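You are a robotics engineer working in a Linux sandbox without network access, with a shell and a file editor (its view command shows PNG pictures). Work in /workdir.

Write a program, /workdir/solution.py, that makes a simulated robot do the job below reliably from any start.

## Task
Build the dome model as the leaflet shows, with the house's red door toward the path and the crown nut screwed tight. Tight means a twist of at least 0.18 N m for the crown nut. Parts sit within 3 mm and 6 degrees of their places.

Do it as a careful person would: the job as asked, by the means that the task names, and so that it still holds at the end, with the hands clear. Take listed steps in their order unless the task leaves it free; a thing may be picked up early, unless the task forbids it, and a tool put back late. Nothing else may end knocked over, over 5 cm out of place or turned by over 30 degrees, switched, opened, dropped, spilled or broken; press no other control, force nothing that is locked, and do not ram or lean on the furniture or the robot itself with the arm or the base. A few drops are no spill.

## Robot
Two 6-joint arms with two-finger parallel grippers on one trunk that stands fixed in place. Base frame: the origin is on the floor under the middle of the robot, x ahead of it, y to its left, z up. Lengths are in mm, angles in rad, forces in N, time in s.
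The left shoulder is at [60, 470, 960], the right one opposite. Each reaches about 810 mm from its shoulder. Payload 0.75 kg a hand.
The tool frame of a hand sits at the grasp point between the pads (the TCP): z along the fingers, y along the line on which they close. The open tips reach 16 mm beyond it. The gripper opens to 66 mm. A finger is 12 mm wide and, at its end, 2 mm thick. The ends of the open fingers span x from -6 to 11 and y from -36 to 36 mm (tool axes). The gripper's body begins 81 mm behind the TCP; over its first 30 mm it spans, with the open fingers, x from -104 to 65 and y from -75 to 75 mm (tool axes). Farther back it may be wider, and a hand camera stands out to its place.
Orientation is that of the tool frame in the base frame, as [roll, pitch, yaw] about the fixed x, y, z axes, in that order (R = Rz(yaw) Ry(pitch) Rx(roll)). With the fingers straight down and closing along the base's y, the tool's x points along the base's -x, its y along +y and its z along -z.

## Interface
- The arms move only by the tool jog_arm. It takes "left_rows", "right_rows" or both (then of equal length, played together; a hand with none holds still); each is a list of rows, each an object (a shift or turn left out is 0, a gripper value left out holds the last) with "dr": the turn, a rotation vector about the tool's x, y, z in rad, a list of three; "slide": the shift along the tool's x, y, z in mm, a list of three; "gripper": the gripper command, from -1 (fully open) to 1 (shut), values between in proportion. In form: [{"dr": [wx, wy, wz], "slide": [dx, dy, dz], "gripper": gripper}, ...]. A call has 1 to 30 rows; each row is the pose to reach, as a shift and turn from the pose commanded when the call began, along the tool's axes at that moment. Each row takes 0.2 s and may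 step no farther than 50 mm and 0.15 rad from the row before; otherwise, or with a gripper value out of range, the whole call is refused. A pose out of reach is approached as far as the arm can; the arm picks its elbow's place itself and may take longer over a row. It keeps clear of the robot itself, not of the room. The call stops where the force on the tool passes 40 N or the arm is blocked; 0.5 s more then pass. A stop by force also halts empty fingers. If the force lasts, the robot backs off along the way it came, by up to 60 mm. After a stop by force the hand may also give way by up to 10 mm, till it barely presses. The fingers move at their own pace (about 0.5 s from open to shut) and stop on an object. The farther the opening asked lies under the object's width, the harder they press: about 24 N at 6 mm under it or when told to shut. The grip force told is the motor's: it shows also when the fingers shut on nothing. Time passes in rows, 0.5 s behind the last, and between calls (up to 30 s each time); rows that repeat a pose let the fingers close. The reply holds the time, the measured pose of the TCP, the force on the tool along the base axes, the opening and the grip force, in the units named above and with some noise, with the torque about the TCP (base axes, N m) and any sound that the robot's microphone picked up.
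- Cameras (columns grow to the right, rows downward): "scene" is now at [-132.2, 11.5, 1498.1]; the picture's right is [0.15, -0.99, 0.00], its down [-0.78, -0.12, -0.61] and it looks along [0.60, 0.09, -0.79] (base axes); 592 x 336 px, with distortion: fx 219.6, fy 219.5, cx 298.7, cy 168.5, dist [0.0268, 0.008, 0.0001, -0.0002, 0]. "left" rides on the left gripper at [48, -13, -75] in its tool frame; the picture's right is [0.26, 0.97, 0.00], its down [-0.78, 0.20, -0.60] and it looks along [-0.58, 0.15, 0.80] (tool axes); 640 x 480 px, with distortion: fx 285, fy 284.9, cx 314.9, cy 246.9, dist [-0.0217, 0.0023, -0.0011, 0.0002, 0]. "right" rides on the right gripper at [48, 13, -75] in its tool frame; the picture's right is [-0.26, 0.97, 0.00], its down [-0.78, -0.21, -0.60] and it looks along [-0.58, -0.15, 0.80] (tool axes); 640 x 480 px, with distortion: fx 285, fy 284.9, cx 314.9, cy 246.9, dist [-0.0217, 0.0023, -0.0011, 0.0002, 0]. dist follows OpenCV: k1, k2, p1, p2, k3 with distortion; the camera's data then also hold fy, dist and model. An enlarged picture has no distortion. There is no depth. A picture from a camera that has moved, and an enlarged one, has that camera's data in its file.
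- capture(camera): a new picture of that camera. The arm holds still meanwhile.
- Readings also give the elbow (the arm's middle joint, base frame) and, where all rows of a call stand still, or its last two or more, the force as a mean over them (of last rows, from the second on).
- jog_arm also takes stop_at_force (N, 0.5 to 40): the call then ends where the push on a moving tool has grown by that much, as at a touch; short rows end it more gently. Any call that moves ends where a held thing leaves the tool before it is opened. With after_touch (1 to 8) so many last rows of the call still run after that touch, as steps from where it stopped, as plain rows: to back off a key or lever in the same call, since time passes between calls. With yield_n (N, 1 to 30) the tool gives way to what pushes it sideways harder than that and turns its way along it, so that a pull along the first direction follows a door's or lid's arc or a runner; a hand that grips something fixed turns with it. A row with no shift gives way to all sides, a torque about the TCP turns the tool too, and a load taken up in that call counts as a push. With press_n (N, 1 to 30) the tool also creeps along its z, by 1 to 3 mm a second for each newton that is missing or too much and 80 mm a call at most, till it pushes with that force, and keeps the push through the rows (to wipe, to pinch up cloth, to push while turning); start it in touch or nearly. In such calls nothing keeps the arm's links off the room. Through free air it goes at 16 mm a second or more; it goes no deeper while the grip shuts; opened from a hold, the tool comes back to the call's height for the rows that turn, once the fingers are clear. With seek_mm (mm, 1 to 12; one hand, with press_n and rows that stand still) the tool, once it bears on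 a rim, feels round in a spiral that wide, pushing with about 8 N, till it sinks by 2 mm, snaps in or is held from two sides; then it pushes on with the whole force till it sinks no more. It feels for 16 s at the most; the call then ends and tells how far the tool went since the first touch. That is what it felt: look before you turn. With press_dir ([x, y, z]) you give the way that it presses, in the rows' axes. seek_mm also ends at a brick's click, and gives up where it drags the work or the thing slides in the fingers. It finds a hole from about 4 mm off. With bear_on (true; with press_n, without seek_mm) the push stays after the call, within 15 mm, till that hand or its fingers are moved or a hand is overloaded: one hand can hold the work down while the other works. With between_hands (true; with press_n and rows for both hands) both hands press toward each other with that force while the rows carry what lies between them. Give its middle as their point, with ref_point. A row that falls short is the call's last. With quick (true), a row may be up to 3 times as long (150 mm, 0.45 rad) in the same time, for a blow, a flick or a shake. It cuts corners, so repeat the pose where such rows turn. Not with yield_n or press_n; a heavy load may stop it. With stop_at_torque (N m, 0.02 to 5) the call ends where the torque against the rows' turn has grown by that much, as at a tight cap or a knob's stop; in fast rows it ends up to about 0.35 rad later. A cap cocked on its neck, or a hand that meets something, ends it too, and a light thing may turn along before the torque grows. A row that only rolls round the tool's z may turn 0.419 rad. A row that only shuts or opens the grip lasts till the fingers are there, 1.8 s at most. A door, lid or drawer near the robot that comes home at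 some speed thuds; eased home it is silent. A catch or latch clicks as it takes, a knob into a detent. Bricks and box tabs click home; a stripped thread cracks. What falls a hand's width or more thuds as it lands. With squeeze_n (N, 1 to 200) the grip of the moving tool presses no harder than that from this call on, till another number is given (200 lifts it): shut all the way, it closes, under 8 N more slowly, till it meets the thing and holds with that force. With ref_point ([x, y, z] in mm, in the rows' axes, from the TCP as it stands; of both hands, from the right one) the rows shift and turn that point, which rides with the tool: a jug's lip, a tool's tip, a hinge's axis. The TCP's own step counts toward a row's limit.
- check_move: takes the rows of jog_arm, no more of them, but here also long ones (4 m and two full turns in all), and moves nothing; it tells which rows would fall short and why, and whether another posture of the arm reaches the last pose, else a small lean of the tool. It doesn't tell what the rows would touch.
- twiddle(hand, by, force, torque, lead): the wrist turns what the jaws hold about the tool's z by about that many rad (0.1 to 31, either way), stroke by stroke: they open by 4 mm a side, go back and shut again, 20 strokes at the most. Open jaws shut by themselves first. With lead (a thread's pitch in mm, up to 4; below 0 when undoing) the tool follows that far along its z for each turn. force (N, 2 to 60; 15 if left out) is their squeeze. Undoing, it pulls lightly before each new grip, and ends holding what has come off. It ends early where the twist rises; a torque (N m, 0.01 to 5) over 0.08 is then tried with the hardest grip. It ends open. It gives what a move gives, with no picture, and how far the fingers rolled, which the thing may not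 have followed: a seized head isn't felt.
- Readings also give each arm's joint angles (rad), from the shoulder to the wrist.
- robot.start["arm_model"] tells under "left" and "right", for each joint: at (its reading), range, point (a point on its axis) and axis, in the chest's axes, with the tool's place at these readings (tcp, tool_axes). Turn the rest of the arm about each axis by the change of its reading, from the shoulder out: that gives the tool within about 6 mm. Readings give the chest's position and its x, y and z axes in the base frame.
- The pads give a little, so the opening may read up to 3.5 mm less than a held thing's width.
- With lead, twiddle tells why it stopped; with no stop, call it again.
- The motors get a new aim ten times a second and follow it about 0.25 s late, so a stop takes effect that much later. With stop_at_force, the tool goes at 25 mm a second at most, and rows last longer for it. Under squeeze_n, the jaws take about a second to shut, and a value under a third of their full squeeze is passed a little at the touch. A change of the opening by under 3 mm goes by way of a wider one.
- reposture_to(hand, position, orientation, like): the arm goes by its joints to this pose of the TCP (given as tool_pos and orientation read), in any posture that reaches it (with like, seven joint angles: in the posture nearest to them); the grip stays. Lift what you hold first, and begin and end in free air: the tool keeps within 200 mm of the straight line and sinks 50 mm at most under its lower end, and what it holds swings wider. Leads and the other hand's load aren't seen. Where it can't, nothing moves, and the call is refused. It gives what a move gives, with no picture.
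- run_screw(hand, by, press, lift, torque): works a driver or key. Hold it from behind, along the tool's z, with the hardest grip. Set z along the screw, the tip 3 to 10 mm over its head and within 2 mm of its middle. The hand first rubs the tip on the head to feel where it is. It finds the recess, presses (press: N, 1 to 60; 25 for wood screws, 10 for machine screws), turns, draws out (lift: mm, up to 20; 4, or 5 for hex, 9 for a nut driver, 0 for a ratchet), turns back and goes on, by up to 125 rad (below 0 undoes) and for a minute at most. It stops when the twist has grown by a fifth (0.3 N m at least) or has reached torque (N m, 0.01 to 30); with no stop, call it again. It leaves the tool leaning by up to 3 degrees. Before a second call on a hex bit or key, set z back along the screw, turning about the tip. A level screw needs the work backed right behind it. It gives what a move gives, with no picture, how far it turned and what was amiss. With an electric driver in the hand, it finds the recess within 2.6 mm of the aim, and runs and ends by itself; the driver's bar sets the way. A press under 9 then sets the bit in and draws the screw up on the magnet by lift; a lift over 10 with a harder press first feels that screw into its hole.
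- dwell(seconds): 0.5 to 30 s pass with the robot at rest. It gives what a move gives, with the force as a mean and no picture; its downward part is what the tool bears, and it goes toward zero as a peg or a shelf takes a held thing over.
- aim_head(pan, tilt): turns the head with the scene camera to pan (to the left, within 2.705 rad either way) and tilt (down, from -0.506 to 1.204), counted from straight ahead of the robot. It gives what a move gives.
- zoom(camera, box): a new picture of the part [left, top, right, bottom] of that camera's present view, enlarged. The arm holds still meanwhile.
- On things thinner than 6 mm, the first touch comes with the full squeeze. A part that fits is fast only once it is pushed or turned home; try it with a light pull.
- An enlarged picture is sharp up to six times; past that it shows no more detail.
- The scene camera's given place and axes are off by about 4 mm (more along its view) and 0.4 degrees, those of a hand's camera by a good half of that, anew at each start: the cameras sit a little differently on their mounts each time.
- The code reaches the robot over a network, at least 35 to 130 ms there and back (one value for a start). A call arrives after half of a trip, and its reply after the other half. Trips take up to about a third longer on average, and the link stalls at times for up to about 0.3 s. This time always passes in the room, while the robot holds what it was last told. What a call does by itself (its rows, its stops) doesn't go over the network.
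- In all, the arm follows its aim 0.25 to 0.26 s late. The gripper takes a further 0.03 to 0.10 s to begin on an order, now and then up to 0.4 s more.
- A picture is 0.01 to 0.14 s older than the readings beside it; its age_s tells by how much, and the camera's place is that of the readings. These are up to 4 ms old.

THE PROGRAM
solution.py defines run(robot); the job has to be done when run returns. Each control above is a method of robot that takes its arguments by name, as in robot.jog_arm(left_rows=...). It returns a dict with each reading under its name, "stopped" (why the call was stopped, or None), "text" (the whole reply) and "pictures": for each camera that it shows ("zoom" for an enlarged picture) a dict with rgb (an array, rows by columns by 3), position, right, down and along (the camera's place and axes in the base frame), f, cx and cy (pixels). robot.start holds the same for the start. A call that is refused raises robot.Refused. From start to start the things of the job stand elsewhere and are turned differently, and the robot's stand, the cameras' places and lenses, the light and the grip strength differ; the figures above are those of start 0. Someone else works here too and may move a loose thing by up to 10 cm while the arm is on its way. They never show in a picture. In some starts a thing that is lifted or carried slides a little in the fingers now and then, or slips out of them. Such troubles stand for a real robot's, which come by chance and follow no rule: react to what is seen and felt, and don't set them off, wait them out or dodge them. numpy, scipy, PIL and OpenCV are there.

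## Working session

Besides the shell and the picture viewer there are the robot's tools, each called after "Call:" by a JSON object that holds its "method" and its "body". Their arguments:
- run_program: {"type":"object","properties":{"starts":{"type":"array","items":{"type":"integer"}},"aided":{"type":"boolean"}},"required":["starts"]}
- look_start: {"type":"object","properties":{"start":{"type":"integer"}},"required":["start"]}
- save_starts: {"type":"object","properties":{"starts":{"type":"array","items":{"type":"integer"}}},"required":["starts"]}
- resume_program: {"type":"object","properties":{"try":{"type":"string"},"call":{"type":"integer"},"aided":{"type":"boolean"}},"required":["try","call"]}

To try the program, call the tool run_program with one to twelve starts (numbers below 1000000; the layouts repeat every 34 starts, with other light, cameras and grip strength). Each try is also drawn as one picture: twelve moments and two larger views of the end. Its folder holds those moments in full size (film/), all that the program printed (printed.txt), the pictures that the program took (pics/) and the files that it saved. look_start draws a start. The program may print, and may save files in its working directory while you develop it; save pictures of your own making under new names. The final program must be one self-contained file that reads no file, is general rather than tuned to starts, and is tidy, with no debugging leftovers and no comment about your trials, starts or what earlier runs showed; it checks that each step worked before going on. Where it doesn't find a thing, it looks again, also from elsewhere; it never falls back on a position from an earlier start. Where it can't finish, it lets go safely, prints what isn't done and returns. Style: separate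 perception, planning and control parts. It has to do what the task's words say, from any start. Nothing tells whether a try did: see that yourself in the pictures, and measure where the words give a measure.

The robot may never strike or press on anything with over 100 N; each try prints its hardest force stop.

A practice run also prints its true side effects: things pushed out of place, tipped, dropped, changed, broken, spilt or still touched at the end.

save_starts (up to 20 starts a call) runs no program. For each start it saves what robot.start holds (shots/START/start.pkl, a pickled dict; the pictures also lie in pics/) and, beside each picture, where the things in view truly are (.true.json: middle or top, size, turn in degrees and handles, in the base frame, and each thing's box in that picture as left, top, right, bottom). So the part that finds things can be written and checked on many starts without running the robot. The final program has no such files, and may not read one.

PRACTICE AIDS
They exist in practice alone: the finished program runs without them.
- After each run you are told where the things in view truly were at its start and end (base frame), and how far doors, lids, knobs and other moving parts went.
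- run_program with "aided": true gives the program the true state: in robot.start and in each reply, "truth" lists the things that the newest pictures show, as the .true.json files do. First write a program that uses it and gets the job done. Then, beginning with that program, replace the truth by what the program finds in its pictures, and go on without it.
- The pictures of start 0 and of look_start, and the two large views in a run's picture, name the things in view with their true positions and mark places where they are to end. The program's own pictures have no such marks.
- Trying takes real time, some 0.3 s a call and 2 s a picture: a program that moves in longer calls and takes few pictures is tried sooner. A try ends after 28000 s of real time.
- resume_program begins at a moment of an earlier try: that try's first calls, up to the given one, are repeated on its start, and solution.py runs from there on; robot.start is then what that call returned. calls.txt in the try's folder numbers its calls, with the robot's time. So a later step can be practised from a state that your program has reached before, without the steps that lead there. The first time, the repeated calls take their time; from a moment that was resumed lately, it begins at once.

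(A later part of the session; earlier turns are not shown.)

View /tmp/a.png

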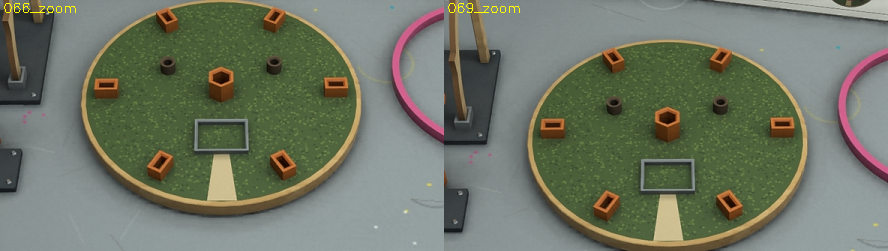

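```bash
cd /workdir; ls; wc -l src/*.py dev/*.py; cat dev/mk.sh
```

```text
__pycache__
dev
ex
pics
runs
shots
solution.py
src
start0
   131 src/a_math.py
   127 src/b_mesh.py
   156 src/c_shapes.py
    82 src/d_arm.py
   241 src/e_view.py
   404 src/f_belief.py
   187 src/g_find.py
    93 src/h_places.py
   205 src/h_space.py
   333 src/i_grasps.py
    51 src/i_swing.py
    45 src/i_views.py
   188 src/j_motion.py
   167 src/k_skills.py
   114 src/l_insert.py
   122 src/m_screw.py
   147 src/n_survey.py
   159 src/o_job.py
    38 dev/bench.py
    13 dev/c2.py
    18 dev/chk_body.py
    21 dev/close.py
    12 dev/cstat.py
    16 dev/cstat2.py
     4 dev/ed.py
    39 dev/errmodel.py
   102 dev/ex_base.py
    17 dev/fine.py
    22 dev/fine2.py
    23 dev/fit_base.py
    16 dev/fit_base2.py
    28 dev/fit_finger.py
    49 dev/fit_finger2.py
    46 dev/fit_parts.py
    45 dev/fit_parts2.py
    17 dev/fit_strip.py
    23 dev/fitplay.py
    84 dev/harness.py
    22 dev/jlog.py
    18 dev/kin0.py
    68 dev/lib.py
    52 dev/lib2.py
    90 dev/mock.py
    13 dev/mont.py
     8 dev/mount.py
    13 dev/mount2.py
    15 dev/mount3.py
    16 dev/quant.py
    27 dev/r_tmp.py
    17 dev/refit.py
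    47 dev/refit_all.py
    13 dev/refit_rib.py
    27 dev/replay7.py
    37 dev/survey_test.py
    21 dev/why.py
    42 dev/world.py
  4131 total
#!/bin/bash
# usage: mk.sh experiment.py  -> solution.py = src + experiment
cd /workdir; python3 - "$@" <<'P'
import sys,glob
parts=[open(f).read().rstrip('\n')+'\n' for f in sorted(glob.glob('src/*.py'))+sys.argv[1:]]
open('solution.py','w').write('\n\n'.join(parts))
P
python3 -m py_compile solution.py && wc -l solution.py
```

```bash
cd /workdir; cat src/o_job.py src/n_survey.py
```

```text
# =============================================================================
# Control: the job
# =============================================================================

class Job:
    """Works through the leaflet; after a setback it takes stock and goes on from what it finds."""

    PATIENCE = 7

    def __init__(self, robot):
        reply = robot.dwell(seconds=1.5)
        lenses = {side: Picture(robot.capture(camera=side)["pictures"][side]).balance() for side in SIDES}
        self.belief = Belief(reply, lenses)
        link = Link(robot, self.belief, reply)
        self.eyes = Eyes(link, lenses)
        self.skills = Skills(link, self.eyes)
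        self.survey = Survey(self.skills)
        self.places, self.filled, self.tight = leaflet(self.belief), {}, False
        self.part, self.failed = None, {thing: [] for thing in self.belief.kit}

    def begin(self):
        """Sees where the fingers are in each hand's camera, takes the arms out of the way and finds the things."""
        for side, hand in self.skills.hands.items():
            Fit(self.belief, side, self.eyes.lenses[side]).run([Finger(hand.arm, sign) for sign in (1, -1)])
            hand.regain_aim()
            hand.play(eased([hand.arm.joints, hand.arm.joints - 0.1 * np.eye(6)[1], rest_joints(side)]))
        self.survey.find_base()
        self.survey.find_missing()

    def holder(self, thing):
        return next((hand for hand in self.skills.hands.values() if hand.load is thing), None)

    def review(self):
        """Brings the list of filled places up to date with what has been seen."""
        for place in self.places:
            thing = self.filled.pop(place, None)
            covered = any(other.shape in COVERS.get(place.shape, ()) for other in self.filled)
            for other in self.belief.all_of(place.shape):
                limit = 0.75 if other is not thing else 1.5 if covered else 0.95
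                if other.known and place.parent.known and not self.holder(other) and place.misfit(other) < limit:
                    self.filled[place] = other
                    if other.parent is not place.parent:
                        self.belief.attach(other, place.parent)

    def next_place(self):
        """The first empty place; a part that is already in a hand goes first."""
        empty = [place for place in self.places if place not in self.filled]
        held = [hand.load.shape for hand in self.skills.hands.values() if hand.load is not None]
        return min(empty, key=lambda place: place.shape not in held, default=None)

    def choose_part(self, place):
        """The part for a place: one in a hand, in its way, or astray, before those that wait; from right to left."""
        spare = [thing for thing in self.belief.all_of(place.shape) if thing.known and thing not in self.filled.values()]
        if not spare or not place.parent.known:
            raise Setback(f"a part for the {place.name} was not found")
        return min(spare, key=lambda thing: (not self.holder(thing), norm(place.offset(thing)[:3, 3]) > 30,
                                             thing not in self.survey.haunts, thing.pose[1, 3]))

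    def fill(self, place):
        """Takes a part to a place, from hand to hand if need be."""
        skills, thing = self.skills, self.choose_part(place)
        self.part = thing
        origin = self.survey.haunts.get(thing, [(thing.parent, thing.local)])[0]
        self.survey.haunts[thing] = [origin, (place.parent, place.local)]
        for _ in range(7):
            hand, router = self.holder(thing), Router(self.belief, thing, place.aim, self.failed[thing])
            step = router.pick() if hand is None else router.onward(hand.hold)
            if step.kind is None:
                raise Setback(f"there is no way to take the {thing.shape.name} to its place")
            self.failed[thing].append(step.hold or hand.hold)
            if step.kind == "pick":
                skills.pick_up(thing, step.hold)
            elif step.kind == "hand over":
                skills.hand_over(hand, step.hold, step.at)
            elif step.kind == "set down":
                skills.set_down(hand, step.at)
            else:
                Insertion(skills, hand, place, step.at).run()
                break
            self.failed[thing].pop()
        self.review()
        if place not in self.filled:
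            raise Setback(f"the {place.name} does not sit right")

    def recover(self):
        """After a setback: gets the hands clear and takes stock."""
        skills, part = self.skills, self.part
        for hand in skills.hands.values():
            if hand.load is not None and hand.arm.width < 2:
                self.belief.lose(hand.load)
        hands = sorted(skills.hands.values(), key=lambda hand: hand.load is not None)
        for hand in hands:
            skills.withdraw(hand)
        for hand in hands:
            skills.rest(hand.side)
        waiting = part is not None and part.known and part.parent in (self.belief.table, self.belief.rack)
        self.survey.take_stock([part] * waiting)
        self.review()
        if not waiting:
            self.inspect()

    def inspect(self):
        """Measures all parts on the model anew."""
        for place, thing in self.filled.items():
            self.belief.put(thing, place.parent, place.seat(thing), spread(0, (0, 0, 3 * (thing.shape is MAST))))
        self.survey.inspect([thing for thing in self.belief.things if self.belief.base in thing.carriers])
        self.review()

    def work(self):
        """Does the next step; tells whether there was one."""
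        place = self.next_place()
        if place is not None and place.shape is NUT:
            self.inspect()
            place = self.next_place()
        if place is not None:
            self.tight = False
            if not self.holder(self.part):
                self.survey.take_stock()
            self.fill(place)
        elif not self.tight:
            self.part = self.filled[self.places[-1]]
            Screwing(self.skills, self.part).run()
            self.tight = True
            self.inspect()
        else:
            return False
        return True

    def run(self):
        setbacks, shaken = {}, False
        self.begin()
        while True:
            try:
                if shaken:
                    self.recover()
                shaken = False
                if not self.work():
                    return
            except Setback as setback:
                print("Setback:", setback)
                shaken, place = True, self.next_place()
                setbacks[place] = setbacks.get(place, 0) + 1
                if setbacks[place] > self.PATIENCE:
                    return

    def finish(self):
        """Puts down what the hands hold, takes them clear and tells what is not done."""
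        for hand in self.skills.hands.values():
            self.skills.withdraw(hand)
            self.skills.rest(hand.side)
        undone = [place.name for place in self.places if place not in self.filled]
        undone += [] if self.tight else ["tightening the nut"]
        print("Not done: " + ", ".join(undone) if undone else "The model is built and the crown nut is tight.")


def run(robot):
    job = Job(robot)
    job.run()
    job.finish()
# =============================================================================
# Control: taking stock
# =============================================================================

class Survey:
    """Finds the things: with the scene camera first, with the hands' cameras where that does not do."""

    HEAD_AIMS = ((0.0, 0.85), (0.6, 0.85), (-0.6, 0.85), (0.0, 0.5))
    DISTRICTS = ((-40, 330, 0), (-40, -330, 0))
    SCAN = ((0, 0), (-60, 280), (-60, -280), (-190, 0), (-60, 520), (-60, -520), (140, 150), (140, -150))

    def __init__(self, skills):
        self.skills, self.eyes, self.belief = skills, skills.eyes, skills.belief
        self.haunts = {}

    def find_base(self):
        """Finds the base, and by its size the height of the table."""
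        belief = self.belief
        for pan, tilt in self.HEAD_AIMS:
            self.eyes.aim_head(pan, tilt)
            middle = Search(belief, "scene", self.eyes.take("scene")).turf_middle()
            if middle is not None:
                ray = unit(belief.cameras["scene"].pose[:3, 3] - middle)
                belief.put(belief.table, None, pose(middle - TURF * UP), np.zeros(6))
                belief.loosen(belief.table, spread((0, 0, 30), 0), pose(R=turn_between(UP, ray)))
                if self.try_spot("scene", belief.base, middle):
                    return self.eyes.look("scene", [belief.base], middle, 1.1 * BASE_RADIUS)
        raise Setback("the base was not found")

    def rests(self, thing):
        """The ways in which a thing may rest; one that was never handled stands upright."""
        return rest_poses(thing.shape)[:None if thing in self.haunts else 1]

    def try_spot(self, name, thing, spot):
        picture = self.eyes.take(name, spot, 1.2 * thing.shape.radius + 25)
        guesses = Search(self.belief, name, picture).guesses(thing, spot, self.rests(thing))
        return admit(self.belief, name, picture, thing, guesses)

    def try_haunts(self, name, thing):
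        """Looks for a thing in the places that it came from and was going to."""
        for parent, local in self.haunts.get(thing, ()):
            T = parent.pose @ local
            picture = self.eyes.take(name, apply(T, thing.shape.centre), 1.2 * thing.shape.radius + 25)
            if admit(self.belief, name, picture, thing, [(1.0, T)]):
                return True
        return False

    def search(self, name, point=None, radius=None):
        """Looks for all that is missing in one view."""
        picture = self.eyes.look(name, self.belief.things, point, radius).picture
        for thing in self.belief.missing:
            spots = Search(self.belief, name, picture).spots(thing.shape)
            any(self.try_spot(name, thing, spot) for spot in spots[:4])

    def approach(self, targets, preference, **choices):
        """Brings the nearer free hand to where its camera sees some points; gives its side, or None."""
        for side in sorted(SIDES, key=lambda side: norm(targets[0] - SHOULDER[side])):
            if self.skills.hands[side].load is None and self.skills.watch(side, targets, preference, **choices):
                return side
        return None

    def look_closely(self, thing, preference=lambda ways: np.zeros(len(ways)), **choices):
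        targets = apply(thing.pose, thing.shape.cloud[::len(thing.shape.cloud) // 9])
        return self.approach(targets, preference, skip=[thing], **choices)

    def find_missing(self):
        belief, sought = self.belief, self.belief.missing
        for thing in sought:
            self.try_haunts("scene", thing)
        for point in apply(belief.table.pose, self.DISTRICTS):
            if belief.missing:
                self.search("scene", point, 260)
        for x, y in self.SCAN:
            if belief.missing:
                side = self.approach(apply(belief.table.pose, [(x, y, 30)]), lambda ways: ways[:, 0],
                                     elevations=(55, 70), distances=(330,), skip=belief.kit)
                if side is not None:
                    self.search(side)
        for thing in sought:
            if thing.found and (thing in self.haunts or thing.shape is MAST):
                self.second_look(thing)
            if thing.found and thing.shape is HOUSE:
                self.find_door(thing)

    def second_look(self, thing):
        """Finds a thing anew with a hand's camera, which tells better how it lies and is turned."""
        side = self.look_closely(thing, elevations=(46, 60))
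        if side is not None:
            self.eyes.look(side, [other for other in self.belief.things if other is not thing])
            T, middle = thing.pose, thing.middle
            self.belief.lose(thing)
            picture = self.eyes.take(side, middle, 1.2 * thing.shape.radius + 25)
            guesses = Search(self.belief, side, picture).guesses(thing, middle, self.rests(thing))
            admit(self.belief, side, picture, thing, guesses + [(max(score for score, _ in guesses), T)])

    def find_door(self, house):
        """Makes sure which long side of the house has the door."""
        side = door_side(self.eyes.look("scene", [house], house.middle, 55), house)
        for sign in (-1, 1):
            name = side == 0 and self.look_closely(house, lambda ways: -3 * sign * ways @ house.pose[:3, 1])
            if name:
                self.eyes.look(name, self.belief.things)
                side = door_side(self.eyes.look(name, [house], house.middle, 55), house)
        if side < 0:
            self.belief.put(house, house.parent, house.local @ pose(R=rot_z(np.pi)), spread((2, 2, 1), (1, 1, 2)))

    def confirm(self, name, thing):
        """Looks closely at a thing where it is believed to be; it is lost if it should show there and does not."""
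        for shift in (1, 5):
            self.belief.loosen(thing, spread((shift, shift, 0), (0, 0, shift)), inv(thing.pose) @ pose(thing.middle))
            fit = self.eyes.look(name, [thing], thing.middle, thing.shape.radius + 25)
            if fit.saw(thing, 14) or not fit.showed(thing, 14):
                return
        self.belief.lose(thing)

    def take_stock(self, doubtful=()):
        """Looks whether the loose things are where they were, and finds those that are not."""
        belief = self.belief
        fits = [self.eyes.look("scene", belief.things, point, 260) for point in apply(belief.table.pose, self.DISTRICTS)]
        for thing in belief.kit:
            loose = thing.parent is belief.table and not any(fit.saw(thing, 10) for fit in fits)
            if thing.known and (loose or thing in doubtful):
                self.confirm("scene", thing)
        if belief.missing:
            for side in SIDES:
                self.skills.rest(side)
            self.find_missing()

    def inspect(self, parts):
        """Measures the parts on the base from two sides; one that should show and does not is lost."""
        belief, skills, names = self.belief, self.skills, []
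        middle = apply(belief.base.pose, 80 * UP)
        for side, sign in zip(SIDES, (1, -1)):
            if parts and skills.hands[side].load is None and skills.watch(
                    side, middle[None], lambda ways: -2 * ways @ (-0.6, 0.8 * sign, 0), skip=belief.kit,
                    elevations=(20, 33), distances=(320,)):
                self.eyes.look(side, belief.things)
                names.append(side)
        for scale in (1, 3):
            for thing in parts:
                belief.loosen(thing, scale * spread(0.8, 1.2))
            fits = [self.eyes.look(name, [belief.base, *parts], middle, 150) for name in (names + ["scene"])[:2] if parts]
            parts = [thing for thing in parts if not any(fit.saw(thing, 10) for fit in fits)
                     and any(fit.showed(thing, 20) for fit in fits)]
        for thing in parts:
            if all(fit.missed(thing, 20) for fit in fits if fit.showed(thing, 20)):
                belief.lose(thing)
```

```bash
cd /workdir; cat src/j_motion.py src/k_skills.py
```

```text
# =============================================================================
# Control: moving a hand and taking pictures
# =============================================================================

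class Setback(Exception):
    """A step did not work out."""


class Link:
    """The robot's calls; each reply brings the belief up to date."""

    def __init__(self, robot, belief, reply):
        self.robot, self.belief, self.reply = robot, belief, reply

    def call(self, name, **arguments):
        try:
            reply = getattr(self.robot, name)(**arguments)
        except self.robot.Refused as refusal:
            raise Setback(f"{name} was refused: {refusal}") from refusal
        if "left_width" in reply:
            self.reply = reply
            self.belief.take_readings(reply)
        return reply


def finger_command(width):
    return float(np.clip(1 - 2 * width / OPEN, -1, 1))


def eased(path, stride=48.0):
    """Rows along a path in joint space that start and end slowly."""
    path = np.array(path)
    along = np.concatenate([[0], np.cumsum(np.linalg.norm(np.diff(path, axis=0) * PathFinder.SCALE, axis=1) + 1e-6)])
    stops = [0.0]
    while stops[-1] < along[-1]:
        stops.append(stops[-1] + min(stride, stride / 4 + 0.55 * min(stops[-1], along[-1] - stops[-1] - stride / 4)))
    return np.array([np.interp(stops[1:], along, column) for column in path.T]).T


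class Hand:
    """Moves one arm. Its joints sag under their load and trail their command by some play, so the
    command leads the wanted pose by both, and by a trim that is learnt from the readings."""

    GIVE = np.array([0, 2.7, 2.4, 10, 10, 0]) * 1e-3
    PLAY = np.array([2.3, 4.0, 8.0, 3.5, 3.3, 2.5]) * 1e-3
    PLAY_PER_LOAD = np.array([0, 1.4, 0, 0, 0, 0]) * 1e-3
    STIFFNESS = np.array([43, 265, 227, 78, 37, 10.4])
    RUN_UP = np.array([5, 14, 14, 8, 8, 8]) * 1e-3
    FULL_SQUEEZE = 200

    def __init__(self, link, side):
        self.link, self.side, self.arm = link, side, link.belief.arms[side]
        self.aim, self.lost = tool_pose(side, self.arm.read), True
        self.trim, self.trend = np.zeros(6), np.zeros(6)
        self.span, self.gripping, self.squeeze = OPEN, False, self.FULL_SQUEEZE

    @property
    def load(self):
        """The thing in the fingers, if any."""
        return next(iter(self.link.belief.held(self.arm)), None)

    @property
    def hold(self):
        return Hold(self.side, inv(self.load.local), self.span)

    def lead(self, read):
        load = arm_load(self.side, read)
        return (self.PLAY + self.PLAY_PER_LOAD * np.abs(load)) * self.trend - self.GIVE * load

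    def regain_aim(self):
        """Sets the command afresh to where the tool is; it must be in free air."""
        self.trim, self.trend = np.zeros(6), np.zeros(6)
        aim = tool_pose(self.side, self.arm.read + self.lead(self.arm.read))
        self.link.call("reposture_to", hand=self.side, position=aim[:3, 3].tolist(),
                       orientation=Rotation.from_matrix(aim[:3, :3]).as_euler("xyz").tolist())
        self.aim, self.lost = aim, False

    def send(self, aims, gripper=None, squeeze=FULL_SQUEEZE):
        """Takes the command through some poses, in as few calls as it can."""
        steps, options = [self.aim], {}
        for aim in aims:
            start, change = steps[-1], to_twist(inv(steps[-1]) @ aim)
            count = int(max(norm(change[:3]) / 47, norm(change[3:]) / 0.125)) + 1
            steps += [between(start, aim, (k + 1) / count) for k in range(count)]
        steps = steps[1:]
        if gripper is not None:
            self.gripping = gripper == 1
        if gripper == 1 and squeeze != self.squeeze:
            self.squeeze = options["squeeze_n"] = squeeze
        while True:
            twists = [to_twist(inv(self.aim) @ step) for step in steps[:30]]
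            twists = list(itertools.takewhile(lambda twist: norm(twist[3:]) < 1.9, twists))
            rows = [{"slide": twist[:3].tolist(), "dr": twist[3:].tolist()} for twist in twists]
            if gripper is not None:
                rows[0]["gripper"] = gripper
            reply = self.link.call("jog_arm", **{self.side + "_rows": rows}, **options)
            self.aim, steps = steps[len(rows) - 1], steps[len(rows):]
            if reply["stopped"] or "out of reach" in reply:
                self.aim, self.lost = tool_pose(self.side, self.arm.read), True
                raise Setback(f"the {self.side} arm stopped: {reply['stopped'] or 'out of reach'}")
            if not steps:
                return

    def play(self, joints, learn=True, torques=None, wait=False, **options):
        """Moves the joints through a list of true angles, one row for each, with more torques on them if given.

        With wait, the fingers move first.
        """
        reads = [self.arm.reading_for(q) for q in joints]
        pushes = np.zeros((len(reads), 6)) if torques is None else torques / self.STIFFNESS
        aims, last = [self.aim] * wait, self.arm.read
        for read, push in zip(reads, pushes):
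            moving = np.abs(read - last) > 1.5e-3
            self.trend = np.where(moving, np.sign(read - last), self.trend)
            last = np.where(moving, read, last)
            aims.append(tool_pose(self.side, read + self.lead(read) + self.trim + push))
        self.send(aims, **options)
        if learn:
            self.trim = np.clip(self.trim + 0.55 * (reads[-1] - self.arm.read), -0.04, 0.04)

    def follow(self, tools, **options):
        """Moves the tool through a list of true poses."""
        joints = solve_joints(self.side, np.array(tools))
        if joint_room(joints).min() < -0.12:
            raise Setback(f"the {self.side} arm does not reach there")
        self.play(joints, **options)

    def glide(self, T, stride=12.0, **options):
        """Moves the tool in a straight line to a true pose, slowing down at the end."""
        start = self.arm.pose
        change = to_twist(inv(start) @ T)
        length, left = max(norm(change[:3]), 200 * norm(change[3:])), [0.0]
        while left[-1] + min(stride, 3 + left[-1]) < length - 2:
            left.append(left[-1] + min(stride, 3 + left[-1]))
        self.follow([between(start, T, 1 - distance / (length + 1e-6)) for distance in left[::-1]], **options)

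    def run_up(self, start, T):
        """Goes back to a start and comes from there, so that each joint ends on a known side of its play."""
        first, last = solve_joints(self.side, np.array([start, T]))
        way = np.where(np.abs(last - first) > 2e-3, np.sign(last - first), np.where(self.trend < 0, -1, 1))
        first = last - way * np.maximum(np.abs(last - first), self.RUN_UP)
        self.play([first + (last - first) * share for share in (0.5, 0, 0, 0.35, 0.65, 0.85, 1)])

    def carry_on(self, tools):
        """Moves the command as a list of poses moves from its first, so that no joint crosses its play unasked."""
        joints = solve_joints(self.side, np.array(tools))
        commands = solve_joints(self.side, self.aim) + joints[1:] - joints[0]
        self.send([tool_pose(self.side, q) for q in commands])

    def rock(self, T, point, down, sideways, turns=2):
        """With the tool at T, presses a point of what it holds down and round about, by so many newtons."""
        q = solve_joints(self.side, T)
        forces = [sideways * heading(a) - down * UP for a in np.arange(8 * turns) * np.pi / 4]
        forces = np.array([-0.5 * down * UP] + forces + [-down * UP, -0.3 * down * UP])
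        self.play([q] * len(forces), learn=False, torques=forces @ levers(self.side, q, point).T)

    def set_fingers(self, width):
        self.send([self.aim], gripper=finger_command(width))
        return self.arm.width


class Eyes:
    """Takes enlarged pictures and fits the belief to them."""

    def __init__(self, link, lenses):
        self.link, self.belief, self.lenses = link, link.belief, lenses

    def aim_head(self, pan, tilt):
        self.link.call("aim_head", pan=pan, tilt=tilt)
        self.lenses["scene"] = Picture(self.link.call("capture", camera="scene")["pictures"]["scene"]).balance()
        self.belief.mount_scene(self.lenses["scene"])

    def take(self, name, point=None, radius=None):
        """A picture of a ball round a point, as far as the camera sees it; the whole view if none is given."""
        lens = self.lenses[name]
        half, middle = lens.size / 2, lens.size / 2
        if point is not None:
            seen = apply(inv(self.belief.cameras[name].pose), point)
            if seen[2] > NEAR:
                half = half * np.clip(lens.f * radius * norm(seen) / seen[2] ** 2 / half[1], 1 / 6, 1)
                middle = np.clip(lens.project(seen), half, lens.size - half)
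        box = np.concatenate([middle - half, middle + half]).round().astype(int).tolist()
        picture = Picture(self.link.call("zoom", camera=name, box=box)["pictures"]["zoom"])
        picture.gain = lens.gain
        return picture

    def look(self, name, things, point=None, radius=None):
        return Fit(self.belief, name, self.take(name, point, radius)).run(things)
# =============================================================================
# Control: getting about, picking up and handing over
# =============================================================================

class Skills:
    """What the two hands can do."""

    def __init__(self, link, eyes):
        self.link, self.eyes, self.belief = link, eyes, link.belief
        self.hands = {side: Hand(link, side) for side in SIDES}

    # -- getting about ---------------------------------------------------------

    def space(self, side):
        return Space(self.belief, side, [self.belief.arms[OTHER[side]].joints])

    def try_move(self, hand, goal, width=None):
        """Takes an arm through free air to some joint angles, if there is a way; its fingers may move meanwhile."""
        if hand.lost:
            hand.regain_aim()
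        load = hand.load
        cloud = None if load is None else apply(load.local, thinned(load.shape.cloud, 9.0))
        path = PathFinder(self.space(hand.side), hand.arm.joints, goal, max(width or 0, hand.arm.width), cloud).find()
        if path is not None:
            hand.play(eased(path), gripper=None if width is None else finger_command(width))
            self.check_hold(hand)
        return path is not None

    def move(self, hand, goal, width=None):
        """Likewise; the other arm gives way if it has to."""
        other = self.hands[OTHER[hand.side]]
        if not self.try_move(hand, goal, width):
            if not (other.load is None and self.rest(other.side) and self.try_move(hand, goal, width)):
                raise Setback(f"there is no way for the {hand.side} arm")

    def rest(self, side):
        """Takes an arm to its rest posture; tells whether it had to move."""
        hand, goal = self.hands[side], rest_joints(side)
        if np.abs(hand.arm.joints - goal).max() < 0.1:
            return False
        if not self.try_move(hand, goal):
            raise Setback(f"there is no way to rest the {side} arm")
        return True

    def make_room(self, side, tools):
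        """Rests the other arm if it is near any of these tool poses."""
        other = self.belief.arms[OTHER[side]]
        mine = np.concatenate([arm_cloud(side, solve_joints(side, T), OPEN) for T in tools])
        if cKDTree(mine).query(arm_cloud(other.side, other.joints, OPEN))[0].min() < 70:
            self.rest(other.side)

    def watch(self, side, targets, preference, postures=None, skip=(), **choices):
        """Puts a free hand where its camera sees some points; tells whether it could.

        It keeps clear of the other arm in each of some postures, and looks past it in the first of them.
        """
        postures = [self.belief.arms[OTHER[side]].joints] if postures is None else postures
        space, sight = Space(self.belief, side, postures), Space(self.belief, side, postures[:1], skip)
        views = viewpoints(self.belief, space, sight, targets, preference, **choices)
        return any(self.try_move(self.hands[side], q, OPEN) for q in itertools.islice(views, 4))

    def withdraw(self, hand):
        """Takes a hand away from whatever it may be touching."""
        space, T, load = self.space(hand.side), hand.arm.pose, hand.load
        if load is not None:
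            if min(space.load_gap(apply(load.pose, load.shape.cloud)), space.hand_gap(T, hand.arm.width)) < 12:
                hand.glide(lifted(T, LIFT), 7, learn=False)
        elif hand.gripping or space.hand_gap(T, hand.arm.width) < 12:
            hand.set_fingers(loosened(hand.arm.width))
            hand.glide(way_out(space, T, hand.arm.width), learn=False)

    # -- holding ---------------------------------------------------------------

    def check_hold(self, hand):
        thing = hand.load
        if thing is not None and hand.arm.width < 2:
            self.belief.lose(thing)
            raise Setback(f"the {thing.shape.name} slipped out of the fingers")

    def slacken(self, thing, shift, turn):
        """Allows for a thing having moved in the fingers, most easily round the line between them."""
        sigmas = spread((shift, 0.5 * shift, shift), (0.5 * turn, turn, 0.5 * turn))
        self.belief.loosen(thing, sigmas, inv(thing.local) @ pose(PAD))

    def jolted(self):
        """Allows for the loose base having been pushed."""
        self.belief.loosen(self.belief.base, spread((1, 1, 0), (0, 0, 0.5)))

    def see_load(self, hand, shift, turn, more=()):
        """Measures how a thing lies in the fingers."""
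        self.check_hold(hand)
        thing = hand.load
        for scale in (1, 4):
            self.slacken(thing, shift * scale, turn * scale)
            if self.eyes.look(hand.side, [thing, *more]).saw(thing):
                return True
        return False

    def close_on(self, hand, thing, hold):
        """From the doorstep of a grasp: looks, closes in and shuts the fingers."""
        def goal():
            return thing.pose @ hold.tool

        def on_the_mark():
            return np.all(np.abs(apply(inv(hand.arm.pose) @ goal(), PAD) - PAD) < (2.5, 1.5, 2.0))

        if not self.eyes.look(hand.side, self.belief.things).saw(thing, 14):
            self.belief.loosen(thing, spread(6, 4), pose(thing.shape.centre))
            if not self.eyes.look(hand.side, [thing]).saw(thing, 14):
                raise Setback(f"the {hand.side} hand does not see the {thing.shape.name} where it was")
        hand.glide(backed(goal(), 40), 20)
        hand.glide(backed(goal(), 22))
        self.belief.loosen(thing, spread(0.7, 0.7))
        if not self.eyes.look(hand.side, [thing], apply(goal(), PAD), 75).saw(thing):
            raise Setback(f"the {hand.side} hand lost sight of the {thing.shape.name}")
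        hand.glide(goal())
        for _ in range(3):
            if not on_the_mark():
                hand.run_up(backed(goal(), 20), goal())
        width = hand.set_fingers(0)
        if not max(hold.width - 6, 2) < width < hold.width + 5:
            raise Setback(f"the {hand.side} fingers did not close on the {thing.shape.name} as planned")
        self.belief.attach(thing, hand.arm)
        hand.span = hold.width

    def let_go(self, hand):
        """Opens the fingers and draws them back."""
        hand.set_fingers(loosened(hand.arm.width))
        hand.glide(backed(hand.arm.pose, BACK), learn=False)

    def pick_up(self, thing, hold):
        hand, T = self.hands[hold.side], thing.pose @ hold.tool
        self.make_room(hand.side, [T, doorstep(T), lifted(T, 80)])
        self.move(hand, solve_joints(hand.side, doorstep(T)), opening(hold.width))
        self.belief.loosen(thing, spread((2, 2, 0.2), (0.2, 0.2, 2)), inv(thing.pose) @ pose(thing.middle))
        self.close_on(hand, thing, hold)
        hand.glide(lifted(hand.arm.pose, LIFT), 7)
        self.see_load(hand, 1.5, 3)

    def hand_over(self, giver, hold, meeting):
        thing, taker = giver.load, self.hands[hold.side]
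        self.make_room(giver.side, [meeting @ inv(thing.local)])
        self.move(giver, solve_joints(giver.side, meeting @ inv(thing.local)))
        self.see_load(giver, 0.5, 1)
        self.move(taker, solve_joints(taker.side, backed(thing.pose @ hold.tool, BACK)), opening(hold.width))
        self.close_on(taker, thing, hold)
        self.let_go(giver)
        self.see_load(taker, 1.5, 3)

    def set_down(self, hand, T):
        """Stands the held thing on the table or the turf."""
        thing, base = hand.load, self.belief.base
        local = inv(base.pose) @ T

        def tool(height):
            return lifted(base.pose @ local, height) @ inv(thing.local)

        self.make_room(hand.side, [tool(0), tool(90)])
        self.move(hand, solve_joints(hand.side, tool(LIFT)))
        self.see_load(hand, 0.5, 1, [base])
        hand.glide(tool(14))
        hand.glide(tool(4))
        hand.glide(tool(-1.0), 3, learn=False)
        self.belief.attach(thing, self.belief.table)
        self.let_go(hand)
        self.belief.loosen(thing, spread(1.5, 2), pose(thing.shape.centre))
        self.eyes.look(hand.side, [thing, base])
```

```bash
cd /workdir; cat src/l_insert.py src/m_screw.py src/i_swing.py dev/harness.py
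```

```text
# =============================================================================
# Control: setting a part into its place
# =============================================================================

class Insertion:
    """Sets the thing in a hand into its place, while the other hand's camera watches from another side."""

    def __init__(self, skills, hand, place, goal):
        self.skills, self.belief, self.hand, self.place, self.thing = skills, skills.belief, hand, place, hand.load
        self.turn = pose(R=rot_z(yaw_of(inv(place.aim) @ goal)))
        self.watcher = "scene"

    def tool(self, height):
        """The tool's pose with the thing so high above its seat."""
        return lifted(self.place.aim @ self.turn, height) @ inv(self.thing.local)

    @property
    def offset(self):
        return inv(self.place.aim @ self.turn) @ self.thing.pose

    @property
    def height(self):
        return self.thing.pose[2, 3] - self.place.pose[2, 3]

    def post_watcher(self):
        hand, place, T = self.hand, self.place, self.tool(0)
        postures = solve_joints(hand.side, np.array([T, lifted(T, place.entry + 30), backed(T, BACK)]))
        targets = apply(place.aim, [(0, 0, place.entry + 3), (0, 0, place.entry + 14)])
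        own = unit((T @ self.belief.cameras[hand.side].local)[:3, 3] - targets[0])
        side = OTHER[hand.side]
        if self.skills.watch(side, targets, lambda ways: 1.5 * (ways @ own) ** 2, postures, [self.thing, place.parent]):
            self.watcher = side
        else:
            self.skills.rest(side)
        self.skills.eyes.look(self.watcher, self.belief.things)

    def measure(self, shift, turn):
        """Measures the held thing against its place with two cameras."""
        thing, place, eyes = self.thing, self.place, self.skills.eyes
        self.skills.check_hold(self.hand)
        for scale in (1, 4):
            self.skills.slacken(thing, scale * shift, scale * turn)
            fits = [eyes.look(self.hand.side, [thing, *place.marks])]
            middle = (apply(place.pose, UP * place.entry) + thing.middle) / 2
            fits.append(eyes.look(self.watcher, [thing, *place.marks], middle, max(0.8 * thing.shape.radius, 42)))
            if any(fit.saw(thing) for fit in fits) and any(fit.saw(mark) for fit in fits for mark in place.marks):
                return
            self.skills.jolted()
        raise Setback(f"the {thing.shape.name} and its place do not show as expected")

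    def line_up(self):
        """Brings the thing to just above the rim."""
        low = self.place.entry + 3.5
        self.hand.glide(self.tool(low))
        for attempt in range(5):
            self.hand.run_up(self.tool(low + 20), self.tool(low))
            if self.place.stray(self.offset) < 0.9 + 0.1 * attempt and lean_of(self.offset) < 1.5 * DEG:
                break

    def lower(self, height, stride):
        count = int(abs(self.height - height) / stride) + 1
        self.hand.follow([self.tool(h) for h in np.linspace(self.height, height, count + 1)[1:]], learn=False)

    def rock(self, down, sideways):
        self.hand.rock(self.tool(self.height - 2), self.thing.pose[:3, 3], down, sideways)
        self.skills.jolted()

    def enter(self):
        """Lowers the thing past the rim; tells whether it went in."""
        inside = self.place.entry - 3.2
        self.hand.carry_on([self.tool(h) for h in np.linspace(self.height, max(self.place.entry - 6, -1), 5)])
        if self.height > inside:
            self.rock(3.0, 1.8)
        return self.height <= inside

    def seat(self):
        """Lowers the thing to its seat; tells whether it got there."""
        for _ in range(4):
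            self.lower(-2.0, 4)
            if self.height > 1.2:
                self.rock(4.0, 1.5)
            self.measure(0.7, 2)
            if not 1.5 < self.height < self.place.entry - 2:
                break
        return self.height <= 1.5

    def release(self):
        """Lets go, and looks how the thing sits."""
        skills, place, thing = self.skills, self.place, self.thing
        drop = max(self.height, 0)
        self.belief.put(thing, place.parent, place.local @ self.turn, np.zeros(6))
        skills.let_go(self.hand)
        skills.jolted()
        for scale in (1, 3):
            self.belief.loosen(thing, scale * spread((0.6, 0.6, 1 + 0.6 * drop), 1.5))
            fits = [skills.eyes.look(name, [thing, *place.marks], thing.middle, thing.shape.radius + 35)
                    for name in (self.hand.side, self.watcher)]
            if any(fit.saw(thing) for fit in fits):
                return
        raise Setback(f"the {thing.shape.name} does not show in its place")

    def run(self):
        skills, hand, place = self.skills, self.hand, self.place
        skills.make_room(hand.side, [self.tool(0), self.tool(90)])
        skills.move(hand, solve_joints(hand.side, self.tool(place.entry + 34)))
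        skills.see_load(hand, 0.5, 1, [self.belief.base])
        self.post_watcher()
        for attempt in range(4):
            hand.glide(self.tool(place.entry + 20), learn=not attempt)
            self.measure(*((0.7, 2) if attempt else (0.3, 0.5)))
            self.line_up()
            if self.enter() and (self.seat() or (attempt and self.height < place.entry - 4)):
                return self.release()
        raise Setback(f"the {self.thing.shape.name} does not go in")
# =============================================================================
# Control: screwing the nut tight
# =============================================================================

class Screwing:
    """Runs the nut down the stud stroke by stroke, and tightens it.

    The fingers squeeze so that they slip on the nut well above the twist asked for, but before the model turns along.
    """

    SQUEEZE, TIGHT, GAP = 24, 0.3, 38.0

    def __init__(self, skills, nut):
        self.skills, self.belief, self.nut, self.mast = skills, skills.belief, nut, nut.parent
        self.swing = best_swing(self.belief, nut, apply(self.mast.pose, THREAD_END * UP))
        self.hand, self.watcher, self.turn = skills.hands[self.swing.side], "scene", self.swing.first
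        self.frame = {thing: thing.local for thing in self.belief.things if thing.shape in (MAST, RIB)}

    @property
    def point(self):
        """The underside of the nut, on the axis on which the mast belongs."""
        return np.append(apply(self.belief.base.pose, (TURF + THREAD_END) * UP)[:2], self.nut.pose[2, 3])

    @property
    def thread_left(self):
        """The angle by which the nut is still short of its seat."""
        return (self.nut.local[2, 3] - THREAD_END) / PITCH * 2 * np.pi

    @property
    def twist(self):
        """The twist on the nut, from the share of it that the last joint bears."""
        torque = self.skills.link.reply[self.hand.side + "_ft_torque"]
        return -(self.hand.arm.pose[:3, 2] @ torque) / np.cos(self.swing.lean)

    def tool(self, turn, lift=0.0):
        return self.swing.tools(self.point + lift * UP, [turn])[0]

    def arc(self, end, lift=0.0):
        turns = np.linspace(self.turn, end, int(abs(end - self.turn) / (3 * DEG)) + 2)
        return solve_joints(self.hand.side, self.swing.tools(self.point + lift * UP, turns))

    def measure(self, names):
        """Looks how far down the nut is."""
        belief = self.belief
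        self.skills.jolted()
        belief.loosen(self.nut, spread((0.1, 0.1, 0.5), 0.1))
        for thing, local in self.frame.items():
            sigmas = spread((0.2, 0.2, 0.5), (0.7, 0.7, 3)) if thing is self.mast else spread(0.4, 0.8)
            belief.put(thing, belief.base, local, sigmas)
        dome = [thing for thing in belief.things if thing.shape in (BASE, MAST, RIB, HOOP, NUT)]
        fits = [self.skills.eyes.look(name, dome, self.nut.middle, 110) for name in names]
        return any(fit.saw(self.nut, 14) for fit in fits)

    def get_ready(self):
        skills, swing, hand = self.skills, self.swing, self.hand
        if swing.angle < 20 * DEG:
            raise Setback("no hand can turn the nut")
        tools = np.array([self.tool(turn) for turn in np.linspace(swing.last, swing.first, 5)])
        skills.make_room(hand.side, tools)
        skills.move(hand, solve_joints(hand.side, self.tool(swing.last, 35)), self.GAP)
        self.turn, side = swing.last, OTHER[hand.side]
        if skills.watch(side, apply(self.nut.pose, [2 * UP, 8 * UP]), lambda ways: 2 * ways[:, 2],
                        solve_joints(hand.side, tools), [self.nut, self.mast], elevations=(10, 20, 33)):
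            self.watcher = side
        else:
            skills.rest(side)
        for name in (self.watcher, hand.side):
            skills.eyes.look(name, self.belief.things)
        hand.glide(self.tool(self.turn, 18))
        if not self.measure([hand.side, self.watcher]):
            raise Setback("the nut does not show on the stud")

    def swing_back(self, turn):
        """Opens the fingers, takes them back over the nut and lowers them round it."""
        hand = self.hand
        descent = solve_joints(hand.side, np.array([self.tool(turn, lift) for lift in (18, 12, 7, 3, 0)]))
        hand.play([*eased([hand.arm.joints, *self.arc(turn, 18)]), *descent], wait=True, gripper=finger_command(self.GAP))
        self.turn = turn
        for _ in range(4):
            miss = apply(hand.arm.pose, PAD) - apply(self.tool(turn), PAD)
            if -2 < miss[2] < 3 and norm(miss[:2]) < 2.5:
                return
            hand.run_up(self.tool(turn, 18), self.tool(turn))
        raise Setback("the fingers do not get round the nut")

    def stroke(self, angle):
        """Grips the nut and turns it, bearing down lightly."""
        hand, rows = self.hand, eased(self.arc(self.turn - angle), 30)
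        rows = np.concatenate([rows, rows[-1:], rows[-1:]])
        torques = np.array([levers(hand.side, q, self.point) @ (-2.5 * UP) for q in rows])
        self.turn -= angle
        hand.play(rows, learn=False, torques=torques, wait=not hand.gripping, gripper=1, squeeze=self.SQUEEZE)
        if not 20 < hand.arm.width < 30:
            raise Setback("the fingers came off the nut")
        self.nut.local = shifted(self.nut.local, -UP * np.clip(self.thread_left, 0, angle) * PITCH / (2 * np.pi))

    def feel(self):
        """Turns on in small steps; tells whether the twist rose before the stroke ran out."""
        while self.turn - self.swing.last > 5 * DEG:
            self.stroke(min(8 * DEG, self.turn - self.swing.last))
            if self.twist > self.TIGHT:
                return True
        return False

    def run(self):
        """Ends when the twist has been felt with two grips and the nut is seen on its seat."""
        self.get_ready()
        swing, felt, blind = self.swing, 0, 0
        for _ in range(int((self.thread_left + 6 * np.pi) / swing.angle) + 4):
            free = 0 if felt else min(self.thread_left - 0.8 * np.pi, swing.angle)
            self.swing_back(swing.first if free > 0 else min(swing.first, swing.last + 120 * DEG))
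            if free > 10 * DEG:
                self.stroke(free)
            rose = self.feel()
            blind = 0 if self.measure([self.watcher]) else blind + 1
            felt = felt + rose if self.thread_left < 1.2 * np.pi else 0
            if felt == 2:
                self.hand.set_fingers(self.GAP)
                return self.hand.glide(self.tool(self.turn, 35), learn=False)
            if blind > 2:
                raise Setback("the nut does not show on the stud")
        raise Setback("the nut does not come tight")
# =============================================================================
# Planning: strokes that turn the nut
# =============================================================================

class Swing:
    """A hand that pinches the nut's knurl and swings round the stud, clockwise from one turn to another.

    Few places let the fingers point straight down, so the hand may lean.
    """

    STEP = 5 * DEG

    def __init__(self, side, lean):
        self.side, self.lean, self.first, self.last = side, lean, 0.0, 0.0
        tilt = rot_y(lean) @ np.diag([-1.0, 1.0, -1.0])
        lowest = ((FINGERS[1].points[-4:] - PAD) @ tilt[2]).min()
        self.hold = pose((0, 0, 6.8 - lowest), tilt) @ pose(-PAD)

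    @property
    def angle(self):
        return self.first - self.last

    def tools(self, point, turns):
        """Tool poses with the underside of the nut at a point."""
        return np.array([pose(point, rot_z(turn)) for turn in turns]) @ self.hold

    def widen(self, space, point):
        """Takes the longest stretch that the arm can follow."""
        turns = np.arange(720, 0, -5) * DEG
        tools = self.tools(point, turns[:72])
        q = solve_joints(self.side, tools)
        room = np.minimum(joint_room(q), joint_room(solve_joints(self.side, lifted(tools, 15))))
        free = (room > 0.09) & (q[:, 4] > 0.42)
        for i in np.flatnonzero(free):
            free[i] = space.arm_gap(q[i], 42, most=4) > 2
        linked = np.tile(free & np.roll(free, 1) & (np.abs(q - np.roll(q, 1, 0)).max(1) < 0.3), 2)
        begin = 0
        for i in range(1, len(turns)):
            begin = max(begin, i - 60) if linked[i] else i
            if turns[begin] - turns[i] > self.angle + 1e-6:
                self.first, self.last = turns[begin], turns[i]
        return self


def best_swing(belief, nut, point):
    """The hand and the lean that give the longest stroke."""
    swings = []
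    for side in SIDES:
        space = Space(belief, side, skip=[nut])
        swings += [Swing(side, lean).widen(space, point) for lean in np.arange(-65, 5, 5) * DEG]
    return max(swings, key=lambda swing: swing.angle * (1 - 0.2 * abs(swing.lean)))
# ---- dev harness (not part of the final program)
import pickle as _pickle, glob as _glob, json as _json, os as _os, time as _time, traceback as _tb
np.set_printoptions(precision=2, suppress=True, linewidth=220)
NAMES={'plywood rib':RIB,'model tree':TREE,'dome mast':MAST,'model house':HOUSE,'house roof':ROOF,'pink hoop':HOOP,'crown nut':NUT}
OVERLAYS=CHECKPOINTS=True; CK=None; _LOG=[None]; _R=[None]
def log(*w):
    if _LOG[0] is None: _LOG[0]=open('log.txt','w',1)
    print(*w,file=_LOG[0])
_print=print
def print(*w,**k):
    if 'file' not in k and _R[0] is not None: log(f'!! [{_R[0].n}]',*w)
    _print(*w,**k)
class Logged:
    def __init__(s,robot,first=0): s.r=robot; s.start=robot.start; s.Refused=robot.Refused; s.n=first; s.f=open('calls.pkl','wb'); _R[0]=s
    def __getattr__(s,name):
        def f(**a):
            t=_time.time(); r=getattr(s.r,name)(**a); s.n+=1
            _pickle.dump((s.n,name,a,{k:v for k,v in r.items() if k!='pictures'},_time.time()-t),s.f); s.f.flush()
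            odd=[l for l in r.get('text','').split('\n') if 'sound' in l or 'heard' in l]
            if odd or r.get('stopped'): log(f'   [{s.n}] !',r.get('stopped'),*odd)
            return r
        return f
def _globals_by_id():
    d={}
    for k,v in list(globals().items()):
        if isinstance(v,Shape): d[id(v)]=('g',k); d[id(v.mesh)]=('m',k)
        elif isinstance(v,type) and v.__module__==Shape.__module__: d[id(v)]=('g',k)
    return d
def checkpoint(robot,state,tag):
    ids=_globals_by_id()
    class P(_pickle.Pickler):
        def persistent_id(s,o): return ('r',) if o is robot else ids.get(id(o))
    keep={k:(l.rgb,l.smooth) for k,l in state.eyes.lenses.items()}
    for l in state.eyes.lenses.values(): l.rgb=l.smooth=None
    if CHECKPOINTS:
        with open(f'ck_{robot.n}.pkl','wb') as f: P(f).dump(state)
    for k,l in state.eyes.lenses.items(): l.rgb,l.smooth=keep[k]
    log(f'== checkpoint {robot.n} {tag}')
def load_checkpoint(robot,path):
    class U(_pickle.Unpickler):
        def persistent_load(s,p): return robot if p[0]=='r' else globals()[p[1]] if p[0]=='g' else globals()[p[1]].mesh
    robot.n=int(path.split('ck_')[-1][:-4]); return U(open(path,'rb')).load()
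def _overlay(pic,cam,items,gamma=0.8):
    dr=Drawing(pic,cam,items); im=(255*(pic.rgb[:,:,::-1]/255.)**gamma).astype(np.uint8).copy()
    for m,T in items:
        e=Edges(dr,m,inv(cam)@T,spacing=5,most=5000)
        for p in e.pixel: cv2.circle(im,tuple(np.round(p*16).astype(int)),9,(255,255,0),-1,cv2.LINE_AA,4)
    return im
def tw(T): return to_twist(T)*np.r_[1,1,1,[1/DEG]*3]
def _wrap(cls,name,after,before=lambda *a,**k:None):
    old=getattr(cls,name)
    def new(*a,**k):
        b=before(*a,**k); r=old(*a,**k); after(r,b,*a,**k); return r
    setattr(cls,name,new)
def _after_look(f,b,s,name,things,point=None,radius=None):
    n=_R[0].n
    log(f'   [{n}] look {name}:',' '.join(f'{t.shape.name}:{m.quality:.2f}/{m.plain_count()}' for t,m in f.results.items()))
    _pickle.dump((n,name,f.camera_pose,[(t.shape.name,t.pose,f.results[t].quality if t in f.results else None) for t in s.belief.things],{k:(a.joints,a.width) for k,a in s.belief.arms.items()}),open('looks.pkl','ab'))
_wrap(Eyes,'look',_after_look)
def _show(tag): return lambda r,b,s,*a,**k: log(f'   [{_R[0].n}] {tag}',tw(s.offset),'stray %.1f'%s.place.stray(s.offset),r if r is not None else '')
for _k in('line_up','enter','seat','rock','measure'): _wrap(Insertion,_k,_show(_k))
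_wrap(Insertion,'release',lambda r,b,s: log('   placed',s.place.name,tw(s.place.offset(s.thing)),'misfit %.2f'%s.place.misfit(s.thing)))
_wrap(Skills,'see_load',lambda r,b,s,h,*a: log('   in hand',r,tw(pose(-PAD)@h.load.local@inv(b)@pose(PAD)),'w',h.arm.width),lambda s,h,*a:h.load and h.load.local)
_wrap(Skills,'close_on',lambda r,b,s,h,t,hold: log(f'   [{_R[0].n}] grip',h.arm.width,hold.width,s.link.reply[h.side+'_grip_force'],tw(t.local@hold.tool)))
for _k in('pick','onward'): _wrap(Router,_k,lambda r,b,s,*a: log(f'[{_R[0].n}] step',s.thing.shape.name,r.kind,'%.2f'%r.cost,*((r.hold.side,apply(r.hold.tool,PAD),r.hold.width) if r.hold else ()),'%.1fs'%(_time.time()-b)),lambda *a:_time.time())
_wrap(Screwing,'get_ready',lambda r,b,s: log('   swing',s.swing.side,s.swing.lean/DEG,s.swing.first/DEG,s.swing.last/DEG,s.watcher))
_wrap(Screwing,'stroke',lambda r,b,s,a: log(f'   [{_R[0].n}] stroke %.0f to %.0f twist %.2f w %.1f'%(a/DEG,s.turn/DEG,s.twist,s.hand.arm.width),s.skills.link.reply[s.hand.side+'_grip_force'],apply(s.hand.arm.pose,PAD)-apply(s.tool(s.turn),PAD)))
_wrap(Screwing,'measure',lambda r,b,s,a: log('   nut',r,s.nut.local[2,3].round(2),'mast',tw(s.mast.local)[:5],'base',tw(s.belief.base.local)[[0,1,5]]))
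_wrap(Job,'inspect',lambda r,b,s: log('   inspect',*['%s %.2f'%(p.name,p.misfit(t)) for p,t in b.items()]),lambda s:dict(s.filled))
_wrap(Job,'work',lambda *a:None,lambda s: checkpoint(_R[0],s,getattr(s.next_place(),'name','screw')))
_wrap(Job,'recover',lambda *a:None,lambda s: checkpoint(_R[0],s,'recover'))
_admit=admit
def admit(belief,name,picture,thing,guesses):
    r=_admit(belief,name,picture,thing,guesses); log(f'   [{_R[0].n}] admit {name}',thing.shape.name,r,np.array([g[0] for g in guesses]),*((thing.middle,thing.pose[2,:3],round(yaw_of(thing.pose)/DEG)) if r else ())); return r
_run=run
def run(robot):
    robot=Logged(robot)
    try:
        if CK:
            job=load_checkpoint(robot,CK); job.belief.take_readings(robot.start); job.begin=lambda:None
            if 'resumed' in globals(): resumed(job)
            del job.begin; Job.begin=lambda s:None; job.run(); job.finish()
        else: _run(robot)
    except Exception: log(_tb.format_exc()); raise
```

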